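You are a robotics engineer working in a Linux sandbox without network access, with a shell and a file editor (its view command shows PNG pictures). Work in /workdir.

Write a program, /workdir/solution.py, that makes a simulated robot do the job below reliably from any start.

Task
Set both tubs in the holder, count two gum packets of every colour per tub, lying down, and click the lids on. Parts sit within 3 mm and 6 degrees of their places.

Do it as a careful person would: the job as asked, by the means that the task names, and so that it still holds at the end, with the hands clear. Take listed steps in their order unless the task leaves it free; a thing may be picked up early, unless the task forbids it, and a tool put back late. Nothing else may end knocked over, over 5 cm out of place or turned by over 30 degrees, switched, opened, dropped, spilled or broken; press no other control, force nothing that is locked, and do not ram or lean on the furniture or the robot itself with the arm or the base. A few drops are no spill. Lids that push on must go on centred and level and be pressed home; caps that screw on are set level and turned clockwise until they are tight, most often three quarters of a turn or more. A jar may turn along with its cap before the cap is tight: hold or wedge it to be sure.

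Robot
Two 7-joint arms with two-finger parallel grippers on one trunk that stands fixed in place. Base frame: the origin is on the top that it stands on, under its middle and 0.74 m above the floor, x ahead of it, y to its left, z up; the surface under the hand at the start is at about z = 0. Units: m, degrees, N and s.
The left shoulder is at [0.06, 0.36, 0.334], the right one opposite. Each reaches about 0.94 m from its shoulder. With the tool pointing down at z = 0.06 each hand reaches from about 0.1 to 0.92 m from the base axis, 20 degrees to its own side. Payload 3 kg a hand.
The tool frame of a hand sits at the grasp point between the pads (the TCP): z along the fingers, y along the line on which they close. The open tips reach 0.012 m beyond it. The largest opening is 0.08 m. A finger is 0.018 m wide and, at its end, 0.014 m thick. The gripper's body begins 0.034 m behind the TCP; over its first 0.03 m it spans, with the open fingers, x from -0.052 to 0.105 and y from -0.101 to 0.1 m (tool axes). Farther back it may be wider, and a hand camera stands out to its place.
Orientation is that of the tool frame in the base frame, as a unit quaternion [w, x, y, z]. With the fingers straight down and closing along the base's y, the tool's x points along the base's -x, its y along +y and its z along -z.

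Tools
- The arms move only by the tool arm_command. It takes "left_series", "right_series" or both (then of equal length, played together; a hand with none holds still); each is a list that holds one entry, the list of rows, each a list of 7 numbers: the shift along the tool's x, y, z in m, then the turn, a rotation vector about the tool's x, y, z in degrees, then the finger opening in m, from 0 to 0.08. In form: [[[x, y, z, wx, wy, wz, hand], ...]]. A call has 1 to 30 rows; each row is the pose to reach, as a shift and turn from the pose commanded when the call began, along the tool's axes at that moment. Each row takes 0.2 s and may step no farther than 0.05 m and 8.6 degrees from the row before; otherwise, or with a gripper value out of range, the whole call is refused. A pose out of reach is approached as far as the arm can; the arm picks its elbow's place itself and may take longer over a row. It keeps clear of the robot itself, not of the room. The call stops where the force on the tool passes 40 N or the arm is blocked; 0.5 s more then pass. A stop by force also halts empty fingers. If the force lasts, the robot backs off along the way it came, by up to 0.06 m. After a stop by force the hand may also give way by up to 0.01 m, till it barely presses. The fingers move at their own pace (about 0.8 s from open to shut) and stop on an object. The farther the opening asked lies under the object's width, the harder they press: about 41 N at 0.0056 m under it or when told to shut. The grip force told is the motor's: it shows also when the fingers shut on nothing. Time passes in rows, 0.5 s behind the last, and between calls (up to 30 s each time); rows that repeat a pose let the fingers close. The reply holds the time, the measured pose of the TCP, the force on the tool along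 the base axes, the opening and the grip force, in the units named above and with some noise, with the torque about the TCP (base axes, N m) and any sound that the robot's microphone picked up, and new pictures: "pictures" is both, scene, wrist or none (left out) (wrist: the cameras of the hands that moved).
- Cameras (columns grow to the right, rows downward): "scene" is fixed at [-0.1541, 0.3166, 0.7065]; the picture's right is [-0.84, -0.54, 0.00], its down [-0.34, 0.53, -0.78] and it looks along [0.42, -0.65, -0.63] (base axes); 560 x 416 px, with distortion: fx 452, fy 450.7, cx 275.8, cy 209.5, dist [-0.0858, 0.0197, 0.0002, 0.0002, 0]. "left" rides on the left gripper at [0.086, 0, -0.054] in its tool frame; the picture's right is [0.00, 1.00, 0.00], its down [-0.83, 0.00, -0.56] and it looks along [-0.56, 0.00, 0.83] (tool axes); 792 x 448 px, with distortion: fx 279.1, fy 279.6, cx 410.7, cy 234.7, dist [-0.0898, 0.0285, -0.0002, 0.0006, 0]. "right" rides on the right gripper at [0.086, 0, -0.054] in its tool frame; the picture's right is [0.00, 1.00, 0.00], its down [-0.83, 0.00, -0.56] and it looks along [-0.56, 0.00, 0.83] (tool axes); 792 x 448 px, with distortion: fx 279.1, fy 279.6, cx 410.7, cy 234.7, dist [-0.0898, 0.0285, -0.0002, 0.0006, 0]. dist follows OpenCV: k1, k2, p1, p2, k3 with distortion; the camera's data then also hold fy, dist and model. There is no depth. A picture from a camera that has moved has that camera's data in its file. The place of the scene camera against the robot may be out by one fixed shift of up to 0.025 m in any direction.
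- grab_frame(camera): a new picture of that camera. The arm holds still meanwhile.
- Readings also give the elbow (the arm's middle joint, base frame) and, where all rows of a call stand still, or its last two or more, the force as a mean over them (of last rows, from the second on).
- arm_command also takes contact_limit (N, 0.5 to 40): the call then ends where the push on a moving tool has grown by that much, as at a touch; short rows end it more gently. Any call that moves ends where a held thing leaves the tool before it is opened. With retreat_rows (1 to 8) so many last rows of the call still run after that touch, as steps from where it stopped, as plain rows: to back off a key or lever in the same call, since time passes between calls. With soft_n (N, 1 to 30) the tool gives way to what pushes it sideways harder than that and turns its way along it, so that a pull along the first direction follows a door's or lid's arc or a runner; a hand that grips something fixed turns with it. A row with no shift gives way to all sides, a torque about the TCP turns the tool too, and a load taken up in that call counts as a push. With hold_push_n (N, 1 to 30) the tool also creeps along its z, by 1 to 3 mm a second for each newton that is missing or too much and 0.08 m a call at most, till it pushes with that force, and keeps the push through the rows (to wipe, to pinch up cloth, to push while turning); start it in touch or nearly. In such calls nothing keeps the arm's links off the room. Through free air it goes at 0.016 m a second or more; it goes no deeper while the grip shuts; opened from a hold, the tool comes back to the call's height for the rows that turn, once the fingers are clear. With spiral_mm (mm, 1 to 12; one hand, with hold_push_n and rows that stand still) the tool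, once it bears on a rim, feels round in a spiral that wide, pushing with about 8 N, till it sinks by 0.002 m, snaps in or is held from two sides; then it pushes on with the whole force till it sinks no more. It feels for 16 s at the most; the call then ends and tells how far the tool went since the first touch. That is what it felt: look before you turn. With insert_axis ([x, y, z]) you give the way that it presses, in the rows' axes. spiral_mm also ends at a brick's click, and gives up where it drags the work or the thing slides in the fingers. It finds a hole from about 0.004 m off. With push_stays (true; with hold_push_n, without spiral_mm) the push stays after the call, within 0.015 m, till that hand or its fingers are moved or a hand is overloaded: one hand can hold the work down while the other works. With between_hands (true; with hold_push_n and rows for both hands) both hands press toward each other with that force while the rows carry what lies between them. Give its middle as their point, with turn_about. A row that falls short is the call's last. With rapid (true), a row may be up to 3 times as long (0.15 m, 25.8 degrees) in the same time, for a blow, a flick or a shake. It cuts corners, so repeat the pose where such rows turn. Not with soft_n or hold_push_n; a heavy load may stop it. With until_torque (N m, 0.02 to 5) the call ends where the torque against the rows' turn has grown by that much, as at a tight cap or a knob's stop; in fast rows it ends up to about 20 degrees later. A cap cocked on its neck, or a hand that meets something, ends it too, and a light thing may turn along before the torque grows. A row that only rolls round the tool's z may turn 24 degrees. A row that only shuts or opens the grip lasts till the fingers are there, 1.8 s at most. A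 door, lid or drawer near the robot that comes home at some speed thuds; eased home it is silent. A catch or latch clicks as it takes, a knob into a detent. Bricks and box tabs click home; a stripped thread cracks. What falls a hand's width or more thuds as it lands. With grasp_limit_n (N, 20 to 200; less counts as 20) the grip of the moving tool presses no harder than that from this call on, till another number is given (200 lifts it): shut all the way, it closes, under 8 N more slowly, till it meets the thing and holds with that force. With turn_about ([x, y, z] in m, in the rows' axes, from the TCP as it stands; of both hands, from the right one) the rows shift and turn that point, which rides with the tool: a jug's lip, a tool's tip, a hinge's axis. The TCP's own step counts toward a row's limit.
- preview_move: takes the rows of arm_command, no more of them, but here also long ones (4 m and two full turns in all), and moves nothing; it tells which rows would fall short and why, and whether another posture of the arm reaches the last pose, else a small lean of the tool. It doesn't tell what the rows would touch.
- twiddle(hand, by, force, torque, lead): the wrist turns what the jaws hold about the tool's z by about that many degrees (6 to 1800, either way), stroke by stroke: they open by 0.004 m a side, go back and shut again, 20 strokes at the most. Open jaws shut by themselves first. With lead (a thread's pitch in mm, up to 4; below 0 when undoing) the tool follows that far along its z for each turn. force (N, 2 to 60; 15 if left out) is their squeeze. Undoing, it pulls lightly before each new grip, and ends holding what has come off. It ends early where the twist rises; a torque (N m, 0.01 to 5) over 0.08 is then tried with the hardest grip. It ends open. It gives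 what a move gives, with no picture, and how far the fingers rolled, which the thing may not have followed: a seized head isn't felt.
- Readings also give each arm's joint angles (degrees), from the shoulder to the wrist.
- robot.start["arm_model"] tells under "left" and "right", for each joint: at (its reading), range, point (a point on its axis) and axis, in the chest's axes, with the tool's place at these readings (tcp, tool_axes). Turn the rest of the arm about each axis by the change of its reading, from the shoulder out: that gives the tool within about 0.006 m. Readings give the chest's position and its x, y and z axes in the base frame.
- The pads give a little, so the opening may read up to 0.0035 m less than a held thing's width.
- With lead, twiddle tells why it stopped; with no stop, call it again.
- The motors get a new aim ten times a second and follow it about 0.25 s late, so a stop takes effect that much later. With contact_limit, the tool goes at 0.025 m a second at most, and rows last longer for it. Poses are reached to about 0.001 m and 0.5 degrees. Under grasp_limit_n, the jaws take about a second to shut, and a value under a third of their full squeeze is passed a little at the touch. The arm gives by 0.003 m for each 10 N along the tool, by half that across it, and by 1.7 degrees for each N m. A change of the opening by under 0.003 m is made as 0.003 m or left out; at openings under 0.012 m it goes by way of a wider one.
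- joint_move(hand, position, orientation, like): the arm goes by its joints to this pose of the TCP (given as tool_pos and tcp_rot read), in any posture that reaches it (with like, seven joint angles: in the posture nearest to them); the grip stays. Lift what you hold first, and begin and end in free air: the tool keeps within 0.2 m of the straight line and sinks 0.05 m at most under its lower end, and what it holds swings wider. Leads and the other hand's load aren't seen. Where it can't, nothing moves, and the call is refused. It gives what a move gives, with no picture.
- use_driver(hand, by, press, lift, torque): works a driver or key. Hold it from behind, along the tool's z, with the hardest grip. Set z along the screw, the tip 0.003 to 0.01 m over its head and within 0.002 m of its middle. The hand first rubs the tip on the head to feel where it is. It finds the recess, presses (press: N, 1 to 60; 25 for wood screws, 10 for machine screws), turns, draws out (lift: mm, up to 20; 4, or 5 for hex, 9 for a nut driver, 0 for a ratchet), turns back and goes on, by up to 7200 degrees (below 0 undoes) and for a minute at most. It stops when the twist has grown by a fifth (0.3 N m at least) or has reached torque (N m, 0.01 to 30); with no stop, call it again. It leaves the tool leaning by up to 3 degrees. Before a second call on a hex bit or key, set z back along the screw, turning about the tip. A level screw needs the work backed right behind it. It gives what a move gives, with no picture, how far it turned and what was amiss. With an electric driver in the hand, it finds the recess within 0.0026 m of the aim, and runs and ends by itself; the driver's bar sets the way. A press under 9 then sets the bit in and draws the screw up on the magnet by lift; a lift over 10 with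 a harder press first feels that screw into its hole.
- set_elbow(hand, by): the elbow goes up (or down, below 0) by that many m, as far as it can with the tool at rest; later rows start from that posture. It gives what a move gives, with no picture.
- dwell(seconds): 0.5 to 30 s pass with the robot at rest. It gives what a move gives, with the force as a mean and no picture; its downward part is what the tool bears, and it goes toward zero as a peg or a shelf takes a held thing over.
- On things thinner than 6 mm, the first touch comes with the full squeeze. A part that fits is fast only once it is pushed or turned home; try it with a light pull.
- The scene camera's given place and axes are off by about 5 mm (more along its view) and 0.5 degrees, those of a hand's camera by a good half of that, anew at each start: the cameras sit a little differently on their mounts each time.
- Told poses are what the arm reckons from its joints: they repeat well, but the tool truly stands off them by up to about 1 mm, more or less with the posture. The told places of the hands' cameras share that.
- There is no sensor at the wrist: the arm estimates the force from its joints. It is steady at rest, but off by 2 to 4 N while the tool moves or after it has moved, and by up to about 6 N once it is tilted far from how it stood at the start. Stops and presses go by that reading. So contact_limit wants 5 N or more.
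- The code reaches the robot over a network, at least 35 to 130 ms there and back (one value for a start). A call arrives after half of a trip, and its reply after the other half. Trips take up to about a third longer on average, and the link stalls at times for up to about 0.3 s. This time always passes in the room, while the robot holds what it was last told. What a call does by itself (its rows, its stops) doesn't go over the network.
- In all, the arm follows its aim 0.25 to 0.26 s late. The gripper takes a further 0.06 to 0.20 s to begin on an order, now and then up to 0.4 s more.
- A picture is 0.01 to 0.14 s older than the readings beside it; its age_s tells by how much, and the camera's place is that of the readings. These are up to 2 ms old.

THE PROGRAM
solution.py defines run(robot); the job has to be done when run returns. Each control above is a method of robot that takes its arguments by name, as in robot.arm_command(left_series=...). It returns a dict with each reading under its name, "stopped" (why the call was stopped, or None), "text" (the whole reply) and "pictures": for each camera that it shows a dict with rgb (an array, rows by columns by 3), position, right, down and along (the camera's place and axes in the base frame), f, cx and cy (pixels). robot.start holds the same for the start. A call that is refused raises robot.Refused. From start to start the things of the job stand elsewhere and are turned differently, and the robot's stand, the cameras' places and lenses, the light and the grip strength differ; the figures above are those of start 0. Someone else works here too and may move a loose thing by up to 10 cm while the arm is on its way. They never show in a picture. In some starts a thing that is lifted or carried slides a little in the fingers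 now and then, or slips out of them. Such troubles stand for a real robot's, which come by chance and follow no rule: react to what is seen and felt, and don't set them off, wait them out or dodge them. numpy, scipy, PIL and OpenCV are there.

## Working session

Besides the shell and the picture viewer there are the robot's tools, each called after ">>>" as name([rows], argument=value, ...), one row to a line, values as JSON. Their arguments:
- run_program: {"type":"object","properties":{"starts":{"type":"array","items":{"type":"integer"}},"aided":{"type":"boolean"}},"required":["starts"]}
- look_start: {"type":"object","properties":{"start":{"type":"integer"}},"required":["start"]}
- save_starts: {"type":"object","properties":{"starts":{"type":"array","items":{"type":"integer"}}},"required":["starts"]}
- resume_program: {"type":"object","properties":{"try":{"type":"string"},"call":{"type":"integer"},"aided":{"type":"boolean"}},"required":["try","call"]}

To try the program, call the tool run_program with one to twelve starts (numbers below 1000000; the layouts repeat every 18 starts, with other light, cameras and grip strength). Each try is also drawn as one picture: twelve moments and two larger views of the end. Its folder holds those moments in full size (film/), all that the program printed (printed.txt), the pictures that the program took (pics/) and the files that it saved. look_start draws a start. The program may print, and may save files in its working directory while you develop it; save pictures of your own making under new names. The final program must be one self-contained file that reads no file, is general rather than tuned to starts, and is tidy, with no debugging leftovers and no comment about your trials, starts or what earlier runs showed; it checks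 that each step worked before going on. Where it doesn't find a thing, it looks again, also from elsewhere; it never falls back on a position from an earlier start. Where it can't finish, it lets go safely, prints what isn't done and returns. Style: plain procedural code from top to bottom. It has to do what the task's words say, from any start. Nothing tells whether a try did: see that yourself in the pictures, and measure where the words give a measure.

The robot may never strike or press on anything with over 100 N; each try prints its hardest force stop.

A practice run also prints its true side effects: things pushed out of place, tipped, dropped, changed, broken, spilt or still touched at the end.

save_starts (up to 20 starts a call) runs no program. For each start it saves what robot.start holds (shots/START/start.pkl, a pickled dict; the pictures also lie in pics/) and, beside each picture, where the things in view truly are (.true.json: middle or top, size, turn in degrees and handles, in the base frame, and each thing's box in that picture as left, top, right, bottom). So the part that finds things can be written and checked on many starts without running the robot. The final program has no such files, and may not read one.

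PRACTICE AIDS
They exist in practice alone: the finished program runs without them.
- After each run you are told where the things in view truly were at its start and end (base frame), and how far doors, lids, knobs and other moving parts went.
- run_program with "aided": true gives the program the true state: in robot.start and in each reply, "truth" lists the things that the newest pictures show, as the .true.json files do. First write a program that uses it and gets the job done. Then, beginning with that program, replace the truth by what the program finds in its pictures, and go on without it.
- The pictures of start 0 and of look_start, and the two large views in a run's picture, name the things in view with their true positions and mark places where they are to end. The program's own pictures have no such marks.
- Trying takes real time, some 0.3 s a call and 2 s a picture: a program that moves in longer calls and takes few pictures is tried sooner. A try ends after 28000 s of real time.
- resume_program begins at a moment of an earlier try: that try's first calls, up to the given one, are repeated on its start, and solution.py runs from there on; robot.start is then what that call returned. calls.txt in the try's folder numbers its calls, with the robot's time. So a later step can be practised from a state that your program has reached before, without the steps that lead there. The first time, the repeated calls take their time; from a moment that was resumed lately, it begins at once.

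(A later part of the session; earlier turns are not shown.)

```bash
cd /workdir && cat dev/head.py dev/geo.py dev/kin1.py
```

```text
import heapq

import cv2
import numpy as np
from numpy.linalg import inv, norm
from scipy.optimize import least_squares
from scipy.spatial.transform import Rotation


# ---------------------------------------------------------------- poses and shapes

def frame(axis="z", degrees=0.0, shift=(0, 0, 0)):
    angle = np.radians(np.asarray(degrees, float))
    pose = np.zeros(angle.shape + (4, 4)) + np.eye(4)
    i, j = {"x": (1, 2), "y": (2, 0), "z": (0, 1)}[axis]
    pose[..., i, i] = pose[..., j, j] = np.cos(angle)
    pose[..., j, i] = np.sin(angle)
    pose[..., i, j] = -np.sin(angle)
    pose[..., :3, 3] = shift
    return pose


def moved(x=0.0, y=0.0, z=0.0):
    return frame(shift=(x, y, z))


def down(z, turn=0.0, pitch=0.0, roll=0.0, x=0.0, y=0.0):
    """A tool pose with the fingers pointing down, or leaning from there by pitch and roll."""
    return frame("z", turn, (x, y, z)) @ frame("y", 180 + pitch) @ frame("x", roll)


def apply(pose, points):
    return np.asarray(points) @ pose[:3, :3].T + pose[:3, 3]


def nudge(change):
    """A change of pose, given as a shift in mm and a rotation vector in degrees."""
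    pose = moved(*np.asarray(change[:3]) / 1000)
    pose[:3, :3] = cv2.Rodrigues(np.radians(np.asarray(change[3:], float)))[0]
    return pose


def difference(start, end):
    """The nudge that leads from one pose to the other."""
    change = inv(start) @ end
    return np.r_[change[:3, 3] * 1000, Rotation.from_matrix(change[:3, :3]).as_rotvec(degrees=True)]


def between(start, end, count):
    return [start @ nudge(difference(start, end) * k / count) for k in range(1, count + 1)]


def apart(a, b):
    return float(np.linalg.norm((a - b)[:2, 3]))


def levelled(pose, z=0.0):
    return frame("z", np.degrees(np.arctan2(pose[1, 0], pose[0, 0])), (*pose[:2, 3], z))


def stands(pose):
    """Whether a thing at this pose stands on the bare table."""
    return pose[2, 3] < 0.005 and pose[2, 2] > 0.997


def turned_like(pose, other):
    """All the things look the same after half a turn: the one of the two poses that is nearer to the other."""
    return pose if pose[:3, 0] @ other[:3, 0] >= 0 else pose @ frame("z", 180)


def block(length, width, low, high, corner=0.0):
    turn = np.radians((0, 30, 60, 90) if corner else (0,))
    arc = np.c_[length / 2 - corner + corner * np.cos(turn), width / 2 - corner + corner * np.sin(turn)]
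    return np.array([(x * i, y * j, z) for x, y in arc for i in (1, -1) for j in (1, -1) for z in {low, high}])


def corners(box):
    pose, half = box
    return apply(pose, block(2 * half[0], 2 * half[1], -half[2], half[2]))


# ---------------------------------------------------------------- the robot's build

HANDS = ("right", "left")
OTHER = {"left": "right", "right": "left"}
ARM_FOOT = {"left": np.array([0.06, 0.36, 0.001]), "right": np.array([0.06, -0.36, 0.001])}
LINK_A = (0, 0, 0, 0.0825, -0.0825, 0, 0.088)
LINK_D = (0.333, 0, 0.316, 0, 0.384, 0, 0)
LINK_TWIST = (0, -90, 90, 90, -90, 90, 90)
WRIST_TO_TCP = 0.207
JOINT_SIGN = {"left": np.array([-1, 1, -1, -1, -1, -1, -1]), "right": np.array([1, 1, 1, -1, 1, -1, 1])}
JOINT_ZERO = {"left": np.array([0, 0, 0, 0, 0, 180, -45]), "right": np.array([0, 0, 0, 0, 0, 180, 45])}
JOINT_LOW = np.array([-164, -99, -164, 6, -164, -33, -209])
JOINT_HIGH = np.array([164, 99, 164, 174, 164, 179, 119])
PARKED = np.array([-150.0, 4, 50, 130, 3, 47, -10])

# Balls that cover the robot: (link,) middle, radius. Those of the feet include the room that the robot keeps from them.
ARM_BALLS = np.array([
    (1, 0, -0.06, 0, 0.065), (1, 0, -0.02, -0.07, 0.06), (1, 0, 0, -0.12, 0.06), (1, 0, 0, -0.16, 0.06),
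    (2, 0, 0, 0.06, 0.065), (2, 0, -0.07, 0.03, 0.06), (2, 0, -0.15, 0, 0.06),
    (3, 0, 0, -0.08, 0.06), (3, 0.04, 0.03, -0.03, 0.06), (3, 0.0825, 0.055, 0, 0.06),
    (4, 0, 0, 0.055, 0.06), (4, -0.04, 0.04, 0.03, 0.06), (4, -0.0825, 0.09, 0, 0.06),
    (5, 0, 0, -0.23, 0.06), (5, 0, 0.04, -0.17, 0.05), (5, 0, 0.07, -0.11, 0.04), (5, 0, 0.08, -0.055, 0.045), (5, 0, 0.075, 0, 0.055),
    (6, 0, 0, 0, 0.055), (6, 0.045, 0, 0, 0.05), (6, 0.088, 0.035, 0, 0.05), (6, 0.088, -0.02, 0, 0.05), (7, 0, 0, 0.075, 0.047),
    (8, 0, -0.07, -0.09, 0.03), (8, 0, 0, -0.09, 0.03), (8, 0, 0.07, -0.09, 0.03), (8, 0.087, 0, -0.056, 0.02)])
UPPER_ARM, FOREARM = slice(0, 7), slice(15, None)
HAND_BALLS = np.array([(x, y, -0.046, 0.012) for x in (-0.011, 0.011) for y in np.linspace(-0.09, 0.09, 15)]
                      + [(0, y, z, 0.033) for z in (-0.075, -0.115) for y in np.linspace(-0.07, 0.07, 6)]
                      + [(0.087, 0, -0.056, 0.022), (0.066, 0, -0.08, 0.016), (0.046, 0, -0.1, 0.016)])
FINGER_BALLS = np.array([(x, y, z, r) for x in (-0.003, 0.003) for y, z, r in ((0.007, 0.005, 0.007), (0.009, -0.008, 0.009), (0.013, -0.023, 0.012))])
FOOT_BALLS = np.array([(foot[0] + x, foot[1], z, r) for foot in ARM_FOOT.values() for x, z, r in (
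    (0.002, 0.01, 0.104), (0.002, 0.04, 0.104), (0.002, 0.07, 0.097), (0.002, 0.1, 0.097), (0.002, 0.13, 0.079),
    (0, 0.16, 0.056), (0, 0.19, 0.056), (0, 0.22, 0.056), (-0.07, 0.05, 0.09))])
PALM = np.array([(0, y, -0.04) for y in np.linspace(-0.05, 0.05, 5)])
FOOT_TOPS = np.array([(*foot[:2], 0.15) for foot in ARM_FOOT.values()])
MAST_BOXES = [(moved(0, 0.003, 0.06), np.array([0.045, 0.045, 0.06])), (moved(-0.01, 0.003, 0.13), np.array([0.088, 0.028, 0.022])),
              (frame("y", -11.7, (-0.088, 0.01, 0.55)), np.array([0.025, 0.025, 0.45]))]
FOOT_BOXES = [(moved(foot[0] + x, foot[1], z), half) for foot in ARM_FOOT.values()
              for x, z, half in ((-0.04, 0.02, (0.113, 0.09, 0.02)), (0, 0.17, (0.06, 0.06, 0.17)))]
CAMERA = (0.086, 0, -0.054)
OPEN_PAD = np.array([(x, y, z) for x in (-9.45, 9.45) for y in (41, 48.93) for z in (-4.85, 9.1)]) / 1000
FINGER_PROFILE = ((0, 0.0105), (0.011, 0.0105), (0.027, -0.036), (0.002, -0.036), (0, -0.006))


# ---------------------------------------------------------------- the things of the job
# A thing's frame lies under its middle, with x along its length.

ROW = ("green", "green", "orange", "orange", "purple", "purple", "white", "white")
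FLAT = tuple("flat " + colour for colour in ROW)
PACKETS = ROW + FLAT
POCKETS = (moved(0.052, 0, 0.008), moved(-0.052, 0, 0.008))
HOLDER_TABS = np.array([0.134, 0.012, 0.02])
SLOTS = [frame("z", 90, (x, y, 0.0085)) for x in (-0.069, -0.023, 0.023, 0.069) for y in (-0.039, 0.039)]
PACKET_LIFT = 0.013
# The order in which the packets go in, and the strokes along the tub (mm) with which each pushes the others into the row.
FILLING = [ROW[k] for k in (0, 1, 2, 7, 6, 5, 3, 4)]
STROKES = ((5.5,), (-5.5, 8.3), (-5.5, 8.3), (-5.5, 8.3, -8.3), (5.5, -8.3), (5.5, -8.3), (5.5, -8.3, 5.3), (-5.5,))
SWING = 0.35
LID_ON_TUB = moved(z=0.0585)
CARD_FACE = np.array([(x, y, z) for x, z in ((-0.06, 0.001), (0.087, 0.266)) for y in (0.21, -0.21)])
CARD_FOOT = np.r_[CARD_FACE[:2], CARD_FACE[:2] + (0.196, 0, 0)]
PACKET = np.r_[block(0.04, 0.001, 0.001, 0.02), block(0.032, 0.005, 0.002, 0.019), block(0.025, 0.0076, 0.004, 0.017)]
CLUTTER_HEIGHT = 0.16
WORK_AREA = (-0.04, 0.72, -0.95, 1.15)

# look, levels, quantile, window, band: how a thing shows on a chart of the table. outlines: its shapes, each with the
# step in colour from outside to inside. least: how well it has to fit.
MODELS = {
    "card": {"size": (0.12, 0.42, 0.266), "look": "card", "levels": (0.005,), "quantile": 0.3, "band": 0.04, "least": 0.42,
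             "sides": 3, "yaws": np.arange(-12, 12.1, 2), "reaches": (14, 8, 4, 2), "outlines": [(CARD_FACE, (-6, -6, 3))]},
    "rack": {"size": (0.188, 0.146, 0.014), "look": "wood", "levels": (0.01,), "quantile": 0.5, "band": 0.04, "least": 0.45, "close": 0.45,
             "outlines": [(np.r_[block(0.188, 0.146, 0, 0.008), block(0.188, 0.128, 0, 0.014)], (10, 10, 0))]},
    "holder": {"size": (0.212, 0.086, 0.02), "look": "wood", "levels": (0.012,), "quantile": 0.5, "band": 0.03, "least": 0.45, "close": 0.45,
               "outlines": [(block(0.212, 0.086, 0, 0.02), (10, 10, 0))]},
    "lid": {"size": (0.078, 0.058, 0.016), "look": "red", "levels": (0.014,), "quantile": 0.5, "band": 0.009, "least": 0.48, "close": 0.5,
            "heights": (0, 0.015, 0.03, 0.045, 0.065),
            "outlines": [(block(0.078, 0.058, 0.0075, 0.0155, 0.005), (2, 0, 0)), (block(0.06, 0.04, 0.016, 0.016), (-2, 0, 0))]},
    "tub": {"size": (0.078, 0.058, 0.066), "look": "clear", "levels": (0.005, 0.06), "quantile": 0.35, "window": 0.25, "band": 0.025, "heights": (0, 0.016),
            "least": 0.25, "close": 0.4, "turns": (0, 90), "reaches": (14, 8, 4, 2), "outlines": [(block(0.078, 0.058, 0.002, 0.066, 0.004), (-15, -15, 0))]},
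    "clutter": {"size": (0.03, 0.03), "look": "odd", "levels": (0.02,), "quantile": 0.3, "window": 0.4},
    **{lie + colour: {"size": size, "look": colour, "levels": levels, "heights": (0, 0.01, 0.02, 0.03), "quantile": 0.3, "band": 0.004,
                      "least": 0.35, "close": 0.28, "outlines": [(shape, edge)]}
       for colour, edge in (("green", (-2, 0, 0)), ("orange", (0, 2, 0)), ("purple", (0, -2.5, 0)), ("white", (-4, -6, 0)))
       for lie, size, levels, shape in (("", (0.046, 0.008, 0.021), (0.004, 0.017), PACKET),
                                        ("flat ", (0.046, 0.021, 0.008), (0.004,), PACKET[:, [0, 2, 1]] + (0, -0.0105, 0.004)))},
}
ON_TABLE = (30, 30, 0, 0, 0, 20)
ANY_WAY = (30, 30, 10, 10, 10, 20)
SIDEWAYS = (0, 1, 0, 0, 0, 1)
SURVEYS = ((0.36, 22), (0.3, 35), (0.42, 10))
# Shifts (mm, along and across) at which a tub is tried in its pocket.
POCKET_TRIES = sorted(((along, across) for along in (0, 2.5, -2.5, 5, -5) for across in (0, 1.5, -1.5)), key=lambda mm: np.hypot(mm[0], 3 * mm[1]))
HOVER = 0.14
READY = 0.034
SLID = ("lid", "rack")
# What each kind of thing may come to lie on when it falls.
BEDS = {"lid": ("rack", "holder", "tub"), **dict.fromkeys(ROW + ("tub",), ("rack", "holder"))}
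EASY, HARD = 15, 25

# What the program has found out so far.
LINK = {}
ARMS = {hand: {"order": 0.08, "load": None, "refused": [], "barred": [], "offset": np.eye(4)} for hand in HANDS}
MOUNT = {}
UNBENT = {}
TABLE_TONE = {}
THINGS = []
FIXED = []


# ---------------------------------------------------------------- the arms' joints

def link_step(k, angle):
    return frame("x", LINK_TWIST[k], (LINK_A[k], 0, 0)) @ frame("z", angle, (0, 0, LINK_D[k]))


def flange_to_tool(hand):
    return frame("z", 180 - JOINT_ZERO[hand][6], (0, 0, WRIST_TO_TCP))


def link_frames(hand, joints):
    angles = np.atleast_2d(joints) * JOINT_SIGN[hand] + JOINT_ZERO[hand]
    frames = [np.broadcast_to(moved(*ARM_FOOT[hand]), (len(angles), 4, 4))]
    for k in range(7):
        frames.append(frames[-1] @ link_step(k, angles[:, k]))
    frames.append(frames[-1] @ flange_to_tool(hand))
    return frames


def postures(hand, tool, rolls=None):
    """All joint angles that give this tool pose, for a sweep of the last joint."""
    rolls = np.arange(-204.0, 115, 3) if rolls is None else np.atleast_1d(rolls)
    q7 = np.repeat(rolls, 2) * JOINT_SIGN[hand][6] + JOINT_ZERO[hand][6]
    wrist = tool @ np.linalg.inv(flange_to_tool(hand)) @ np.linalg.inv(link_step(6, q7))
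    back = ARM_FOOT[hand] + (0, 0, LINK_D[0]) - wrist[:, :3, 3]
    back = np.einsum("nji,nj->ni", wrist[:, :3, :3], back)
    upper, fore, offset = LINK_D[2], LINK_D[4], LINK_A[3]
    a, b = np.hypot(upper, offset), np.hypot(fore, offset)
    with np.errstate(invalid="ignore"):
        inner = np.arccos((a * a + b * b - (back ** 2).sum(1)) / (2 * a * b))
        q4 = inner - np.pi - np.arctan2(offset, upper) - np.arctan2(offset, fore)
        along = -fore - upper * np.cos(q4) + offset * np.sin(q4)
        across = offset - offset * np.cos(q4) - upper * np.sin(q4)
        spread = np.arccos(along / np.hypot(back[:, 0], back[:, 1]))
    q6 = np.arctan2(back[:, 0], back[:, 1]) + spread * np.tile([1, -1], len(rolls))
    q5 = np.arctan2(back[:, 2] * across, (back[:, 0] * np.cos(q6) - back[:, 1] * np.sin(q6)) * across)
    ok = np.isfinite(q5)
    q4, q5, q6 = np.degrees([q4[ok], q5[ok], q6[ok]])
    R = wrist[ok, :3, :3] @ (link_step(3, q4) @ link_step(4, q5) @ link_step(5, q6))[:, :3, :3].transpose(0, 2, 1)
    found = []
    for s in (1, -1):
        q1, q2, q3 = np.degrees([np.arctan2(s * R[:, 1, 2], s * R[:, 0, 2]), s * np.arccos(np.clip(R[:, 2, 2], -1, 1)),
                                 np.arctan2(s * R[:, 2, 1], -s * R[:, 2, 0])])
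        found.append(np.stack([q1, q2, q3, q4, q5, q6, q7[ok]], 1))
    joints = (np.concatenate(found) - JOINT_ZERO[hand]) * JOINT_SIGN[hand]
    middle = (JOINT_LOW + JOINT_HIGH) / 2
    joints = (joints - middle + 180) % 360 - 180 + middle
    return joints[((joints > JOINT_LOW) & (joints < JOINT_HIGH)).all(1)]
```

```bash
cd /workdir && cat dev/see.py
```

```text
# ---------------------------------------------------------------- pictures

def make_view(hand, picture, tool, opening):
    """A picture as log colours (red/green, green/blue, lightness), with its camera."""
    eye = moved(*picture["position"])
    eye[:3, :3] = Rotation.from_matrix(np.array([picture[k] for k in ("right", "down", "along")]).T).as_matrix()
    light = np.log(cv2.GaussianBlur(picture["rgb"].astype(np.float32), (0, 0), 0.8) + 4)
    tone = np.dstack([light[..., 0] - light[..., 1], light[..., 1] - light[..., 2], light.mean(2)])
    return {"hand": hand, "eye": eye, "tool": tool, "opening": opening, "tone": tone, "dist": picture["dist"],
            "focus": np.array([picture["f"], picture["fy"]]), "middle": np.array([picture["cx"], picture["cy"]])}


def eye_of(view):
    return view["eye"] @ MOUNT[view["hand"]]


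def bearings(view, points):
    local = apply(inv(eye_of(view)), points)
    return (local[..., :2] / np.maximum(local[..., 2:], 1e-3)).clip(-9, 9)


def pixels(view, points):
    x, y = np.moveaxis(bearings(view, points), -1, 0)
    k1, k2, p1, p2, k3 = view["dist"]
    r = x * x + y * y
    gain = 1 + r * (k1 + r * (k2 + r * k3))
    bent = np.stack([x * gain + 2 * p1 * x * y + p2 * (r + 2 * x * x), y * gain + p1 * (r + 2 * y * y) + 2 * p2 * x * y], -1)
    return (bent * view["focus"] + view["middle"]).clip(-9999, 9999)


def tones(view, at):
    """Colours at these pixels, relative to the bare table; NaN where the picture shows nothing."""
    flat = at.reshape(-1, at.shape[-2], 2).astype(np.float32)
    if flat.size == 0:
        return np.zeros(at.shape[:-1] + (3,))
    found = cv2.remap(view["tone"], flat[..., 0], flat[..., 1], cv2.INTER_LINEAR, borderValue=(np.nan,) * 3)
    return found.reshape(at.shape[:-1] + (3,)) - TABLE_TONE[view["hand"]]


def unbent(view):
    """For each pixel, where it would lie in a wide picture without distortion."""
    if view["hand"] not in UNBENT:
        height, width = view["tone"].shape[:2]
        matrix = np.c_[np.r_[np.diag(view["focus"]), [(0, 0)]], np.r_[view["middle"], 1]]
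        at = grid(np.arange(width), np.arange(height))[..., :2].transpose(1, 0, 2).reshape(-1, 1, 2)
        flat = cv2.undistortPoints(at, matrix, np.array(view["dist"], float)).reshape(height, width, 2)
        UNBENT[view["hand"]] = (flat * 300 + (700, 450)).astype(np.float32)
    return UNBENT[view["hand"]]


def without(view, solids, grow=3):
    """The view with these convex solids (each given by its corners) blanked out."""
    hidden = np.zeros((900, 1400), np.uint8)
    for points in solids:
        edges = (points[:, None, None] + (points - points[:, None])[:, :, None] * np.linspace(0, 0.5, 8)[:, None]).reshape(-1, 3)
        local = apply(inv(eye_of(view)), edges)
        ahead = local[local[:, 2] > 0.02]
        if len(ahead):
            cv2.fillConvexPoly(hidden, cv2.convexHull((ahead[:, :2] / ahead[:, 2:] * 300 + (700, 450)).round().astype(np.int32)), 1)
    hidden = cv2.dilate(cv2.remap(hidden, unbent(view), None, cv2.INTER_NEAREST), np.ones((2 * grow + 1,) * 2, np.uint8))
    return {**view, "tone": np.where(hidden[..., None] > 0, np.float32("nan"), view["tone"])}


def without_hand(view):
    half = view["opening"] / 2
    finger = np.array([(x, half + y, z) for x in (-0.0105, 0.0105) for y, z in FINGER_PROFILE])
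    view = without(view, [apply(view["tool"], finger * (1, side, 1)) for side in (1, -1)], 2)
    view["tone"][int(pixels(view, apply(view["tool"], (0.02, 0, -0.034)))[1]) - 12:] = np.nan
    return view


def bare(view):
    """The view without the robot."""
    return without(without_hand(view), [corners(box) for box in MAST_BOXES + FOOT_BOXES])


# ---------------------------------------------------------------- outlines

def match_outline(view, pose, shape, cue, reach):
    """Looks for the edge of a convex shape in the picture, within reach pixels of where the pose puts it."""
    flat = bearings(view, apply(pose, shape))
    hull = cv2.convexHull(flat.astype(np.float32), returnPoints=False)[:, 0]
    points, along = [], []
    for i, j in zip(hull, np.roll(hull, -1)):
        count = int(min(norm(flat[j] - flat[i]) * view["focus"][0] / 3, 60))
        points += [shape[i] + (shape[j] - shape[i]) * k / (count + 1) for k in range(1, count + 1)]
        along += [(shape[j] - shape[i]) * 1e-3] * count
    points, along = np.reshape(points, (-1, 3)), np.reshape(along, (-1, 3))
    at = pixels(view, apply(pose, points))
    ahead = pixels(view, apply(pose, points + along)) - at
    ahead /= norm(ahead, axis=1, keepdims=True) + 1e-12
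    inward = np.c_[-ahead[:, 1], ahead[:, 0]]
    steps = np.arange(-reach - 2, reach + 2.1, 0.5)
    profile = sum(tones(view, (at + side * ahead)[:, None] + steps[:, None] * inward[:, None]) for side in (-1.5, 0, 1.5)) @ cue / 3
    rise = profile[:, 6:] - profile[:, :-6]
    seen = np.isfinite(rise).all(1)
    points, at, inward, rise = points[seen], at[seen], inward[seen], rise[seen]
    steps = steps[3:-3]
    peak = np.argmax((rise * (1 - 0.3 * (steps / reach) ** 2))[:, 1:-1], 1) + 1
    before, top, after = (rise[np.arange(len(peak)), peak + k] for k in (-1, 0, 1))
    offset = steps[peak] + 0.25 * ((after - before) / np.maximum(2 * top - before - after, 1e-6)).clip(-1, 1)
    return {"view": view, "points": points, "inward": inward, "target": at + offset[:, None] * inward, "weight": top.clip(0, 1)}


def misses(match, pose):
    return ((pixels(match["view"], apply(pose, match["points"])) - match["target"]) * match["inward"]).sum(1)


def fit_outline(views, pose, outlines, freedom=ON_TABLE, reaches=(8, 4, 2)):
    """Moves the pose till its outlines lie on the pictures' edges; also gives the share of them that does."""
    free = np.flatnonzero(freedom)
    spread = np.array(freedom, float)[free]
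    change = np.zeros(len(free))

    def posed(change):
        return pose @ nudge(np.eye(6)[:, free] @ change)

    for reach in reaches:
        matches = [match_outline(view, posed(change), shape, np.array(cue), reach) for view in views for shape, cue in outlines]
        matches = [match for match in matches if len(match["points"])]
        if sum(len(match["points"]) for match in matches) < 12:
            return pose, 0.0
        change = least_squares(lambda c: np.concatenate([misses(m, posed(c)) * m["weight"] for m in matches] + [c / spread]),
                               change, loss="cauchy", f_scale=max(reach / 4, 0.5), xtol=1e-3, ftol=1e-4).x
    good = [m["weight"] * (abs(misses(m, posed(change))) < 1.2) for m in matches]
    return posed(change), float(np.concatenate(good).mean())


def pad_matches(views, reach):
    """The outer edges of the wide open finger pads."""
    matches = [match_outline(view, view["tool"], OPEN_PAD * (1, side, 1), np.array([0, 0, -2.5]), reach) for view in views for side in (1, -1)]
    return [{**match, "weight": match["weight"] * (abs(match["points"][:, 1]) > 0.042)} for match in matches]


def fit_pads(hand, views, change):
    """Moves the camera on its mount, from this change on, till the pads' edges fit; also gives how well they do."""
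    def errors(change):
        MOUNT[hand] = nudge(change)
        return np.concatenate([misses(m, m["view"]["tool"]) * m["weight"] for m in pads] + [change / (2.5, 2.5, 2.5, 0.03, 0.03, 0.1)])

    for reach in (10, 4, 2):
        MOUNT[hand] = nudge(change)
        pads = pad_matches(views, reach)
        change = least_squares(errors, change, loss="soft_l1", xtol=1e-2, ftol=1e-3).x
    MOUNT[hand] = nudge(change)
    return change, sum((m["weight"] * (abs(misses(m, m["view"]["tool"])) < 1)).sum() for m in pads)


def calibrate(hand, views):
    """Finds roughly how the camera sits on its mount from the finger pads, and the table's colour in it."""
    views = [view for view in views if view["hand"] == hand]
    TABLE_TONE[hand] = np.zeros(3)
    fits = [fit_pads(hand, views, np.array([x, y, z, 0, 0, 0.0])) for x in (-4, 0, 4) for y in (-4, 0, 4) for z in (-6, 0, 6)]
    MOUNT[hand] = nudge(max(fits, key=lambda fit: fit[1])[0])
    top = grid(np.arange(0.12, 0.45, 0.01), np.arange(-0.45, 0.6, 0.01))
    TABLE_TONE[hand] = np.nanmedian([tones(view, pixels(view, top)) for view in views], axis=(0, 1, 2))


def calibrate_finely(hand, views, pose, others):
    """Fits the camera's mount together with the holder's pose, to views of it from several sides; gives that pose."""
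    (shape, cue), = MODELS["holder"]["outlines"]
    change = np.r_[difference(np.eye(4), MOUNT[hand]), 0, 0, 0]

    def posed(change):
        MOUNT[hand] = nudge(change[:6])
        return pose @ frame("z", change[8], (*change[6:8] / 1000, 0))

    def errors(change):
        holder = posed(change)
        return np.concatenate([misses(m, holder) * m["weight"] for m in edges] + [misses(m, m["view"]["tool"]) * m["weight"] for m in pads]
                              + [change / (2.5, 2.5, 2.5, 0.2, 0.2, 0.2, 30, 30, 20)])

    for reach in (14, 8, 4, 2):
        edges = [match_outline(without(bare(view), others), posed(change), shape, np.array(cue), reach) for view in views]
        pads = pad_matches(views[:2], 3)
        change = least_squares(errors, change, loss="cauchy", f_scale=max(reach / 4, 0.7)).x
    return posed(change)


# ---------------------------------------------------------------- searching the table

def grid(xs, ys, z=0.0):
    return np.stack(np.meshgrid(xs, ys, [z], indexing="ij"), -1)[:, :, 0]


def likeness(tone, look):
    """0 to 1: how much a colour, taken relative to the table, is that of a kind of thing."""
    red, yellow, light = np.moveaxis(tone, -1, 0)
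    value = {
        "wood": lambda: 4 * abs(red) + 4 * yellow.clip(0) + 2 * (-yellow - 0.15).clip(0),
        "clear": lambda: np.minimum(np.minimum(-11 * (red + yellow), 4 + 15 * np.minimum(red, yellow)), 3 + 4 * light),
        "card": lambda: np.maximum(-7 * (red + yellow), 6 * abs(red) - 0.3),
        "red": lambda: np.minimum(2 * red - 0.5, 2 - 3 * abs(yellow)),
        "green": lambda: -2.5 * red - 0.4,
        "orange": lambda: 2.5 * yellow - 0.7,
        "purple": lambda: np.minimum(-2.5 * yellow - 0.4, 5 * red),
        "white": lambda: np.minimum(np.minimum(-7 * yellow, 1.5 - 5 * abs(red + 0.04)), 1.2 + 3 * light),
        "odd": lambda: np.maximum(np.maximum(5 * red + 2 * yellow.clip(0), -3 * red), -2 * light - 1.0),
    }[look]()
    return value.clip(0, 1)


def against_surround(layer, step, window):
    """Takes the slowly changing colour of the light out of a chart of the table."""
    skip = max(int(window / 9 / step), 1)
    coarse = np.pad(layer[::skip, ::skip], ((4, 4), (4, 4), (0, 0)), constant_values=np.nan)
    around = np.lib.stride_tricks.sliding_window_view(coarse, (9, 9), (0, 1))
    usual = np.nan_to_num(quantile(np.moveaxis(around.reshape(*around.shape[:3], 81), -1, 0), 0.5))
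    return layer - cv2.resize(usual.clip((-0.15, -0.2, -0.8), (0.15, 0.2, 0.8)), layer.shape[1::-1])


def quantile(layers, share):
    """That quantile of the layers that hold a value, place by place."""
    rank = (np.maximum(np.isfinite(layers).sum(0) - 1, 0) * share).astype(int)
    return np.take_along_axis(np.sort(layers, 0), rank[None], 0)[0]


def chart_of(views, model, area, height=0):
    """The table from above, showing how much each place looks like the model in the views."""
    step = min(min(model["size"][:2]) / 8, 0.003)
    xs, ys = np.arange(area[0], area[1], step), np.arange(area[2], area[3], step)
    layers = [tones(view, pixels(view, grid(xs, ys, height + z))) for view in views for z in model["levels"]]
    if "window" in model:
        layers = [against_surround(layer, step, model["window"]) for layer in layers]
    chart = quantile(likeness(np.array(layers), model["look"]), model["quantile"])
    return np.nan_to_num(chart).astype(np.float32), xs, ys, step


def search(views, model, area, height):
    """Poses at which a rectangle of the model's size and look stands out from the table, the best first."""
    chart, xs, ys, step = chart_of(views, model, area, height)
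    half, band = np.array(model["size"][:2]) / 2, model["band"]
    span = int((np.hypot(*half) + 0.012) / step) + 1
    offsets = grid(*[np.arange(-span, span + 1) * step] * 2)
    yaws, scores = model.get("yaws", np.arange(-90, 90, 7.5)), []
    for yaw in yaws:
        local = apply(frame("z", -yaw), offsets)[..., :2]
        sides = []
        for axis, sign in ((0, -1), (1, 1), (1, -1), (0, 1))[:model.get("sides", 4)]:
            out = sign * local[..., axis] - half[axis]
            beside = abs(local[..., 1 - axis]) < half[1 - axis]
            inner, outer = beside & (out < 0) & (out > -band), beside & (out > 0.002) & (out < 0.012)
            sides.append(cv2.filter2D(chart, -1, (inner / inner.sum() - outer / outer.sum()).astype(np.float32)))
        scores.append(0.6 * np.mean(sides, 0) + 0.4 * np.min(sides, 0))
    best, turn = np.max(scores, 0), np.argmax(scores, 0)
    found = []
    while len(found) < 6 and best.max() > 0.12:
        i, j = np.unravel_index(best.argmax(), best.shape)
        found.append((frame("z", yaws[turn[i, j]], (xs[i], ys[j], height)), float(best[i, j])))
        best[np.hypot(*np.meshgrid(xs - xs[i], ys - ys[j], indexing="ij")) < max(half[1], 0.015)] = 0
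    return found


def nearest(views, pose, count=3):
    return sorted(views, key=lambda view: norm(view["eye"][:3, 3] - pose[:3, 3]))[:count]


def find(views, kind, area=WORK_AREA, fallen=False):
    """All things of a kind that the views show, the surest first. fallen: they may lie aslant or on top of others."""
    model = MODELS[kind]
    guesses = [guess for height in (model["heights"] if fallen else (0,)) for guess in search(views, model, area, height)]
    found = []
    for guess, score in sorted(guesses, key=lambda guess: -guess[1])[:8]:
        fits = [fit_outline(nearest(views, guess), guess @ frame("z", turn), model["outlines"], ANY_WAY if fallen else ON_TABLE,
                            model.get("reaches", (8, 4, 2))) for turn in model.get("turns", (0,))]
        pose, support = max(fits, key=lambda fit: fit[1])
        found.append({"kind": kind, "pose": pose, "sure": (support + score) / 2})
    kept = []
    for thing in sorted(found, key=lambda thing: -thing["sure"]):
        if thing["sure"] > model["least"] and all(apart(thing["pose"], other["pose"]) > max(model["size"][1] * 0.8, 0.015) for other in kept):
            kept.append(thing)
    return kept


def solid(thing):
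    """The corners of the room that a thing takes up."""
    if thing["kind"] == "card":
        return apply(thing["pose"], np.r_[CARD_FACE, CARD_FOOT])
    length, width, height = MODELS[thing["kind"]]["size"]
    return apply(thing["pose"], block(length, width, 0, 0.029 if thing["kind"] == "rack" else height))


def clutter(views):
    """Tall boxes round whatever else stands on the table."""
    chart, xs, ys, step = chart_of(views, MODELS["clutter"], (0.1,) + WORK_AREA[1:])
    covered = cv2.morphologyEx((chart > 0.5).astype(np.uint8), cv2.MORPH_OPEN, np.ones((5, 5), np.uint8))
    boxes = []
    for contour in cv2.findContours(covered, cv2.RETR_EXTERNAL, cv2.CHAIN_APPROX_SIMPLE)[0]:
        (x, y), size, yaw = cv2.minAreaRect(np.c_[xs[contour[:, 0, 1]], ys[contour[:, 0, 0]]].astype(np.float32))
        boxes.append((frame("z", yaw, (x, y, CLUTTER_HEIGHT / 2)), np.r_[np.array(size) / 2 + 0.008, CLUTTER_HEIGHT / 2]))
    return boxes


def colour_at(views, pose):
    """The colour of the packet that stands at this pose, or None."""
    points = apply(pose, [(x, 0, z) for x in np.linspace(-0.014, 0.014, 8) for z in (0.013, 0.018)])
    seen = np.concatenate([tones(view, pixels(view, points)) for view in views])
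    seen = seen[np.isfinite(seen[:, 0])]
    shares = {colour: likeness(seen, colour).sum() / max(len(seen), 6) for colour in ROW}
    best = max(shares, key=shares.get)
    return best if shares[best] > 0.3 else None


def clear_entry(view, pose, guess):
    """The place along a tub (mm), as near to the guess as may be, where a packet clears those that are in it."""
    along = np.arange(-12, 12.1, 0.5)
    seen = np.nan_to_num(tones(view, pixels(view, apply(pose, grid((guess + along) / 1000, np.arange(-0.012, 0.0121, 0.002), 0.015)))))
    taken = np.median(norm(seen - np.median(seen[abs(along) <= 1.5], 0), axis=2), 1) > 0.2
    low, high = max(along[taken & (along < -1.5)], default=-12), min(along[taken & (along > 1.5)], default=12)
    middle = (low + high) / 2
    return np.clip(guess + np.clip(0, min(low + 6, middle), max(high - 6, middle)), -8, 8)
```

```bash
cd /workdir && cat dev/plan.py
```

```text
# ---------------------------------------------------------------- keeping clear

def things_of(*kinds):
    return [thing for thing in THINGS if thing["kind"] in kinds]


def all_but(*ignored):
    return [thing for thing in THINGS if not any(thing is other for other in ignored) and thing["pose"] is not None]


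def box_of(thing):
    if thing["kind"] == "card":
        return thing["pose"] @ frame("y", 29, (CARD_FACE[0, 0], 0, 0)) @ moved(0.073, 0, 0.152), np.array([0.075, 0.212, 0.154])
    size = np.array(MODELS[thing["kind"]]["size"])
    return thing["pose"] @ moved(z=size[2] / 2), size / 2


def obstacles(*ignored):
    return MAST_BOXES + FIXED + [box_of(thing) for thing in all_but(*ignored)]


def box_gaps(middles, radii, boxes):
    """The least distance from each set of balls to the boxes."""
    least = np.ones(len(middles))
    low, high = middles.min((0, 1)), middles.max((0, 1))
    for pose, half in boxes:
        extent = abs(pose[:3, :3]) @ half + np.max(radii) + 0.05
        if (pose[:3, 3] + extent > low).all() and (pose[:3, 3] - extent < high).all():
            beyond = abs((middles - pose[:3, 3]) @ pose[:3, :3]) - half
            distance = np.sqrt((beyond.clip(0) ** 2).sum(-1)) + beyond.max(-1).clip(None, 0)
            least = np.minimum(least, (distance - radii).min(-1))
    return least


def ball_gaps(middles, radii, others, other_radii):
    return (norm(middles[:, :, None] - others[:, None], axis=-1) - radii[:, None] - other_radii).min((1, 2))


def surface(kind):
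    """Points all over a thing, in its frame."""
    length, width, height = MODELS[kind]["size"]
    return np.concatenate([grid(np.linspace(-length, length, 5) / 2, np.linspace(-width, width, 4) / 2, z).reshape(-1, 3) for z in (0, height)])


def tool_room(tools, opening, boxes, load=None):
    """How far the hand, and what it holds, keeps from the room and the arms' feet at each of these poses."""
    tools = np.array(tools)
    balls = np.concatenate([HAND_BALLS] + [(FINGER_BALLS + (0, opening / 2, 0, 0)) * (1, side, 1, 1) for side in (1, -1)])
    wider = np.where(np.arange(len(balls)) < len(HAND_BALLS), 0, 0.022)
    if load:
        points = apply(load["hold"], surface(load["thing"]["kind"]))
        balls, wider = np.r_[balls, np.c_[points, np.zeros(len(points))]], np.r_[wider, np.full(len(points), -0.015)]
    middles, radii = balls[:, :3] @ tools[:, :3, :3].transpose(0, 2, 1) + tools[:, None, :3, 3], balls[:, 3]
    table = (middles[..., 2] - radii)[:, :len(HAND_BALLS)].min(1)
    palm = PALM @ tools[:, :3, :3].transpose(0, 2, 1) + tools[:, None, :3, 3]
    return np.minimum.reduce([box_gaps(middles, radii, boxes), ball_gaps(middles, radii + wider, FOOT_BALLS[None, :, :3], FOOT_BALLS[:, 3]),
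                              ball_gaps(palm, np.zeros(len(PALM)), FOOT_TOPS[None], 0.146), table])


def arm_balls(hand, joints):
    frames = link_frames(hand, joints)
    return np.stack([frames[int(link)][:, :3] @ (x, y, z, 1) for link, x, y, z, _ in ARM_BALLS], 1)


def arm_room(hand, joints, boxes, other_joints=PARKED):
    """How far the links keep from the room and from the robot in each of these postures."""
    middles, radii = arm_balls(hand, joints), ARM_BALLS[:, 4]
    links, outer = slice(UPPER_ARM.stop, -4), slice(UPPER_ARM.stop, None)
    own = ball_gaps(middles[:, FOREARM], radii[FOREARM], middles[:, UPPER_ARM], radii[UPPER_ARM])
    other = ball_gaps(middles[:, outer], radii[outer], arm_balls(OTHER[hand], other_joints), radii)
    room = np.minimum(box_gaps(middles[:, links], radii[links], boxes), (middles[..., 2] - radii)[:, links].min(1))
    shoulder = norm(middles[:, FOREARM.start] - ARM_FOOT[OTHER[hand]] - (0, 0, LINK_D[0]), axis=1)
    return np.minimum.reduce([own - 0.014, other - 0.014, room - 0.01, shoulder - 0.314])


def squeeze(room):
    """The cost of having only so much room."""
    return np.where(room < 0.003, np.inf, 6 * (1 - room / 0.016).clip(0) ** 2)


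def strain(hand, joints):
    """The cost of each posture: near the joints' ends, with elbow or wrist swung out, or like one that could not be reached."""
    slack = np.minimum(joints - JOINT_LOW, JOINT_HIGH - joints)
    costs = (((10 - slack).clip(0) / 5) ** 2).sum(1) + ((joints[:, [0, 2, 4]] / (130, 80, 80)) ** 2).sum(1)
    twist, bend = abs(joints[:, 4]), joints[:, 5]
    costs += ((20 - bend) / 10).clip(0, 1) * ((twist - 25) / 5).clip(0) + ((abs(joints[:, 2]) - 55) / 7).clip(0, 4)
    costs[(twist > 100) | (twist > 40) & (bend < 15)] = np.inf
    for barred in ARMS[hand]["barred"]:
        costs[abs(joints - barred).max(1) < 10] = np.inf
    return costs


def next_posture(hand, tool, joints, boxes):
    """The posture that the arm can slide into from these joints on its way to a pose nearby, and its cost."""
    options = postures(hand, tool, joints[6] + np.arange(-45, 45.1, 1.5))
    options = options[abs(options - joints).max(1) < 50]
    if len(options) == 0:
        return None, np.inf
    costs = strain(hand, options) + squeeze(arm_room(hand, options, boxes))
    best = np.argmin(costs + (((options - joints) / 30) ** 2).sum(1))
    return options[best], costs[best]


def best_posture(hand, tools, boxes):
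    """The posture at the first of these poses from which the arm follows them all most easily, and its cost."""
    options = postures(hand, tools[-1])
    options = options[np.argsort(strain(hand, options))[:100]]
    if len(options) == 0:
        return None, np.inf
    costs = strain(hand, options) + squeeze(arm_room(hand, options, boxes))
    for _ in range(3):
        joints, worst = options[np.argmin(costs)], costs.min()
        costs[abs(options - joints).max(1) < 25] = np.inf
        for tool in tools[-2::-1]:
            if np.isfinite(worst):
                joints, cost = next_posture(hand, tool, joints, boxes)
                worst = max(worst, cost)
        if np.isfinite(worst):
            return joints, float(worst)
    return None, np.inf


def stopovers(hand, start, goal):
    """Postures that may serve on the way: drawn in and raised, or near the ends with the elbow anywhere."""
    found = [np.array([[swing, lift, 0, bend, 0, 180 - lift - bend, roll]]) for swing in range(-105, 91, 15)
             for lift, bend in ((-15, 135), (-15, 110), (5, 135)) for roll in (start[6], (start[6] + goal[6]) / 2, goal[6])]
    for tool in link_frames(hand, np.array([start, (start + goal) / 2, goal]))[-1]:
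        for x, z in ((0, 0.07), (0, 0.16), (0.07, 0.05), (0.12, 0.12), (-0.08, 0.1)):
            options = postures(hand, moved(x, 0, z) @ tool)
            costs = strain(hand, options)
            while len(costs) and costs.min() < 12:
                found.append(options[[np.argmin(costs)]])
                costs[abs(options - found[-1]).max(1) < 25] = np.inf
    return np.concatenate(found)


def plan_route(hand, goal):
    """Postures that lead to the goal's in clear straight moves of the joints, or None."""
    arm, boxes = ARMS[hand], obstacles()
    ends = np.array([arm["joints"], goal])
    upright = min(0.82 if arm["load"] else 0.45, *(-link_frames(hand, ends)[-1][:, 2, 2] - 0.04))

    def along(a, b):
        return np.linspace(a, b, int(abs(b - a).max() / 3) + 3)

    def room(joints):
        tools = link_frames(hand, joints)[-1]
        return np.minimum.reduce([tool_room(tools, max(arm["opening"], 0), boxes, arm["load"]), tools[:, 2, 3] - 0.09,
                                  arm_room(hand, joints, boxes, ARMS[OTHER[hand]]["joints"]), -tools[:, 2, 2] - upright])

    def hops(a, b):
        places = link_frames(hand, along(a, b))[-1][:, :3, 3]
        stray = norm(places - np.linspace(places[0], places[-1], len(places)), axis=1).max()
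        if stray < 0.13 and places[:, 2].min() > min(places[0, 2], places[-1, 2]) - 0.03:
            return [np.array([a, b])]
        return hops(a, (a + b) / 2) + hops((a + b) / 2, b)

    def clear(a, b):
        joints = along(a, b)
        needed = np.min(end_rooms - 0.002 + abs(joints[:, None] - ends).max(2) * 0.0003, 1).clip(None, 0.02)
        return (all((room(joints[part]) > needed[part]).all() for part in (slice(1, None, 5), slice(None)))
                and all(abs(move - refused).max() > 15 for move in hops(a, b) for refused in arm["refused"]))

    end_rooms = room(ends)
    if clear(*ends):
        return [move[1] for move in hops(*ends)]
    vias = stopovers(hand, *ends)
    nodes = np.r_[ends, vias[(room(vias) > 0.02) & np.isfinite(strain(hand, vias))]]
    lengths = norm(nodes[:, None] - nodes, axis=2) + 60
    order, came_from = [(0, 0, 0, 0)], {}
    for _ in range(2500):
        while order and order[0][2] in came_from:
            heapq.heappop(order)
        if not order:
            break
        _, length, node, before = heapq.heappop(order)
        if node == 0 or clear(nodes[before], nodes[node]):
            came_from[node] = before
            for other in set(range(len(nodes))) - set(came_from):
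                further = length + lengths[node, other]
                heapq.heappush(order, (further + 1.5 * lengths[other, 1] * (other != 1), further, other, node))
        if 1 in came_from:
            route, node = [], 1
            while node:
                route, node = [move[1] for move in hops(nodes[came_from[node]], nodes[node])] + route, came_from[node]
            return route
    return None


# ---------------------------------------------------------------- choosing grips

def grip(penalty, opening, width, z, turn, pitch=0, roll=0, x=0.0, y=0.0, sink=0.0):
    """tool: the hand's pose in the thing's frame. sink: how much lower the fingertips are to meet the ground.
    hold: the thing's pose in the hand, once the pads have squared it."""
    return {"penalty": penalty, "opening": opening, "width": width, "tool": down(z, turn, pitch, roll, x, y), "sink": sink,
            "hold": inv(down(z - sink, turn, pitch, 0, x, y)), "name": (opening, turn, pitch, roll, x, y)}


def plain_grips(kind):
    """Grips with which a thing can go straight to its place."""
    if kind in ROW:
        return [grip(abs(pitch) / 4 + abs(roll) / 6, 0.028, 0.008, 0.0265, turn, pitch, roll)
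                for turn in (0, 180) for pitch in (0, 8, -8, 14, -14) for roll in (0, 6, -6, 11, -11)]
    if kind in FLAT:
        return [grip(abs(pitch) / 3 + (opening < 0.04), opening, 0.021, 0.024, turn, pitch, sink=0.012)
                for turn in (0, 180) for pitch in (0, 8, -8) for opening in (0.042, 0.032)]
    z, pitches = {"tub": (0.052, (0, 10, -10, 20, -20)), "lid": (0.02, (0, 10, -10))}[kind]
    return [grip(abs(pitch) / 8 + abs(x) * 100 + (opening < 0.08), opening, 0.058, z, turn, pitch, 0, x)
            for turn in (0, 180) for pitch in pitches for x in (0, 0.01, -0.01) for opening in (0.08, 0.07)]


def slides(thing):
    return thing["kind"] in SLID and stands(thing["pose"])


def awkward_grips(thing):
    """Grips that serve only to move a thing to where it is easier to get at. A lid is slid under the fingertips, a rack by one of its blocks."""
    kind, leans = thing["kind"], (0, 15, -15, 28, -28, 40, -40)
    if kind in ROW:
        return ([grip(abs(pitch) / 20 + abs(roll) / 8 + abs(x) * 50, 0.028, 0.008, 0.0225, turn, pitch, roll, x)
                 for turn in (0, 180) for pitch in leans for roll in (0, 11, -11) for x in (0, 0.015, -0.015)]
                + [grip(2 + abs(pitch) / 20, 0.064, 0.046, 0.0225, turn, pitch) for turn in (90, 270) for pitch in leans])
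    if kind in FLAT:
        return [grip(abs(pitch) / 10 + abs(x) * 50, width + 0.016, width, 0.024, turn + flip, pitch, 0, x, sink=0.012)
                for turn, width, x in ((0, 0.021, 0), (0, 0.021, 0.013), (0, 0.021, -0.013), (90, 0.046, 0)) for flip in (0, 180) for pitch in leans[:3]]
    if kind == "tub":
        return ([grip(abs(pitch) / 20 + abs(x) * 50, 0.074, 0.058, 0.054, turn, pitch, 0, x)
                 for turn in (0, 180) for pitch in leans for x in (0, 0.02, -0.02)]
                + [grip(2 + abs(pitch) / 20, 0.026, 0.003, 0.057, turn + flip, pitch, 0, side * x, side * y)
                   for turn, x, y in ((0, 0, 0.0275), (90, 0.0375, 0)) for flip in (0, 180) for side in (1, -1) for pitch in leans[:5]])
    if kind == "lid" and not slides(thing):
        return [grip(abs(pitch) / 20 + abs(x) * 50, 0.074, 0.058, 0.02, turn, pitch, 0, x)
                for turn in (0, 180) for pitch in leans for x in (0, 0.015, -0.015, 0.03, -0.03)]
    if kind == "lid":
        return [grip(abs(pitch) / 10 + abs(x) * 60, 0.02, 0, 0.028, turn, pitch, 0, x)
                for turn in range(0, 360, 20) for pitch in leans[:3] for x in (0, 0.015, -0.015)]
    return [grip(abs(pitch) / 12 + abs(x) * 15, 0.06, 0.05, 0.0205, turn, pitch, 0, x, y)
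            for x in (0, 0.046, -0.046, 0.084, -0.084) for y in (0.039, -0.039) for turn in (0, 180) for pitch in leans[:5]]


def approaches(tool):
    """Ways down to a pose, as (penalty, [hover, ready, pose]): from straight above, or from the side away from a foot."""
    foot = min(ARM_FOOT.values(), key=lambda foot: norm(tool[:2, 3] - foot[:2]))
    away = (tool[:2, 3] - foot[:2]) / norm(tool[:2, 3] - foot[:2])
    return [(shift * 20, [moved(*away * shift, max(HOVER - tool[2, 3], 0.07)) @ tool, moved(z=READY) @ tool, tool])
            for shift in ((0, 0.04, 0.08) if norm(tool[:2, 3] - foot[:2]) < 0.3 else (0,))]


def filled_in(stops):
    return [stops[0]] + [pose for a, b in zip(stops, stops[1:]) for pose in between(a, b, 3)]


def hand_change(hand):
    return float(norm(ARMS[hand]["joints"] - PARKED) < 30)


def plan_pick(thing, grips, limit, onward):
    """The easiest way to take the thing, counting the cost of what is to follow; None if all cost more than the limit."""
    boxes, options, later = obstacles(thing), [], {}
    for grip in grips:
        for penalty, stops in approaches(thing["pose"] @ grip["tool"]):
            cost = grip["penalty"] + penalty + squeeze(tool_room(filled_in(stops), grip["opening"], boxes).min())
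            options += [(cost + hand_change(hand), hand, grip, stops, (hand, grip["name"], penalty)) for hand in HANDS]
    best = None
    for cost, hand, grip, stops, name in sorted(options, key=lambda option: option[0]):
        held = (hand, grip["hold"].tobytes())
        if cost + later.get(held, 0) < limit and name not in thing.get("failed", ()):
            joints, effort = best_posture(hand, stops, boxes)
            if cost + effort < limit and held not in later:
                later[held] = onward(hand, grip)
            cost += effort + later.get(held, 0)
            if cost < limit:
                limit, best = cost, {"thing": thing, "hand": hand, "grip": grip, "stops": stops, "joints": joints, "name": name, "cost": cost}
    return best


def on_table(pose, opening):
    """A goal. touches: the things that the hand may come near there. opening: the fingers' as they let go."""
    return {"pose": pose, "touches": [], "opening": opening, "hover": HOVER}


def plan_put(hand, thing, hold, goal):
    """The easier of the two ways round to bring a held thing down on the goal."""
    boxes = obstacles(thing, *goal["touches"])
    ways = []
    for turn in (0, 180):
        tool = goal["pose"] @ frame("z", turn) @ inv(hold)
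        stops = [moved(z=max(goal["hover"] - tool[2, 3], 0.04)) @ tool, tool]
        cost = squeeze(tool_room(filled_in(stops), goal["opening"], boxes).min())
        joints, effort = best_posture(hand, stops, boxes) if np.isfinite(cost) else (None, np.inf)
        ways.append({"turn": turn, "joints": joints, "cost": float(cost + effort)})
    return min(ways, key=lambda way: way["cost"])


def plan_delivery(things, goals, limit):
    """The easiest way to bring one of the things straight to one of the goals."""
    best = None
    for thing in things:
        for goal in goals:
            way = plan_pick(thing, plain_grips(thing["kind"]), limit, lambda hand, grip: plan_put(hand, thing, grip["hold"], goal)["cost"])
            if way:
                limit, best = way["cost"], {**way, "goal": goal}
    return best


def place(thing, pose):
    """Notes a thing's new pose; what stands on it goes along."""
    for rider in THINGS:
        if rider.get("on") is thing:
            place(rider, pose @ inv(thing["pose"]) @ rider["pose"])
    thing["pose"] = pose


def table_room(thing, poses):
    """How far the thing would keep from each of the others and from the table's edge, at each of these poses."""
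    length, width, height = MODELS[thing["kind"]]["size"]
    points = grid(np.linspace(-length, length, 13) / 2, np.linspace(-width, width, 11) / 2, height / 2).reshape(-1, 3)
    points = np.array([apply(pose, points) for pose in poses])
    riders = [other for other in THINGS if other.get("on") is thing]
    tabs = [(holder["pose"], HOLDER_TABS) for holder in things_of("holder")]
    gaps = [box_gaps(points, 0, [box]) for box in obstacles(thing, *riders) + FOOT_BOXES + tabs]
    return np.array(gaps + [points[..., 0].min(1) - WORK_AREA[0]]).T


def slide_places(thing):
    """Poses to which the thing can be slid, the handiest first."""
    pose = thing["pose"]
    steps = [(abs(far - 0.033) + abs(turn) * 0.0008, moved(*apply(frame("z", way), (far, 0, 0))) @ pose @ frame("z", turn))
             for far in (0.02, 0.033, 0.055, 0.08, 0.12, 0.17) for way in range(0, 360, 30) for turn in (0, 18, -18, 40, -40)]
    least = np.minimum(table_room(thing, [pose]) - 0.001, 0.006)
    return [goal for _, goal in sorted(steps, key=lambda step: step[0]) if (table_room(thing, between(pose, goal, 6)) > least).all()]


def free_places(thing, near):
    """Poses on the bare table with room all round for the thing, the nearest first."""
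    spots = [frame("z", turn, (x, y, 0)) for x in np.arange(0.2, 0.6, 0.05) for y in np.arange(-0.7, 0.7, 0.05) for turn in (0, 90, 45, 135)]
    return sorted((spot for spot, room in zip(spots, table_room(thing, spots).min(1)) if room > 0.035), key=lambda spot: apart(spot, near))[::3]


def plan_shift(thing, pose):
    """The easiest way to slide or carry the thing to this pose on the table."""
    start, boxes = thing["pose"], obstacles(thing)

    def carried(hand, grip):
        return plan_put(hand, thing, grip["hold"], on_table(pose, grip["opening"]))["cost"]

    def slid(hand, grip):
        tools = [step @ grip["tool"] for step in [start] + between(start, pose, 3)]
        tools.append(moved(z=READY) @ tools[-1])
        cost = squeeze(tool_room(tools, grip["opening"], still).min())
        return cost + (best_posture(hand, tools[::-1], boxes)[1] if np.isfinite(cost) else 0)

    still = obstacles(thing, *[other for other in THINGS if other.get("on") is thing])
    way = plan_pick(thing, awkward_grips(thing), HARD, slid if slides(thing) else carried)
    return way and {**way, "to": pose}


def plan_easing(thing, goals):
    """A way to move the thing, or the rack that it stands in, so that it can then be brought to one of the goals."""
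    for mover in [thing["on"], thing] if thing.get("on") else [thing]:
        start, tries = mover["pose"], 0
        if not plan_pick(mover, awkward_grips(mover), HARD, lambda hand, grip: 0):
            continue
        for pose in (slide_places(mover) if slides(mover) else free_places(mover, start))[:150]:
            place(mover, pose)
            helps = plan_delivery([thing], goals, EASY - 3)
            place(mover, start)
            way = plan_shift(mover, pose) if helps else None
            tries += bool(helps)
            if way:
                return way
            if tries > 12:
                break
    return None


def plan_looks(spot, hands=HANDS):
    """Postures from which a hand's camera sees this spot, one for each side, the easiest first."""
    boxes, found = obstacles(), []
    tall = [box for box in boxes + FOOT_BOXES if corners(box)[:, 2].max() > 0.1]
    for turn in range(0, 360, 45):
        for back in (0.02, 0.1, 0.19):
            tool = frame("z", turn, (*spot[:2, 3], 0)) @ down(0.2, x=-back)
            sight = np.linspace(apply(tool, CAMERA), spot[:3, 3] + (0, 0, 0.03), 12)
            if tool_room([tool], 0.08, boxes)[0] > 0.02 and box_gaps(sight[None], 0, tall)[0] > 0.015:
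                for hand in hands:
                    joints, cost = best_posture(hand, [tool], boxes)
                    cost += back * 15 + hand_change(hand) * 2 + (0.5 if turn % 180 else 0) + (1 if turn % 90 else 0)
                    found += [(cost + norm(joints - ARMS[hand]["joints"]) / 300, hand, joints, turn)] if np.isfinite(cost) else []
    best = {}
    for _, hand, joints, turn in sorted(found, key=lambda look: look[0]):
        best.setdefault(turn, (hand, joints))
    return list(best.values())
```

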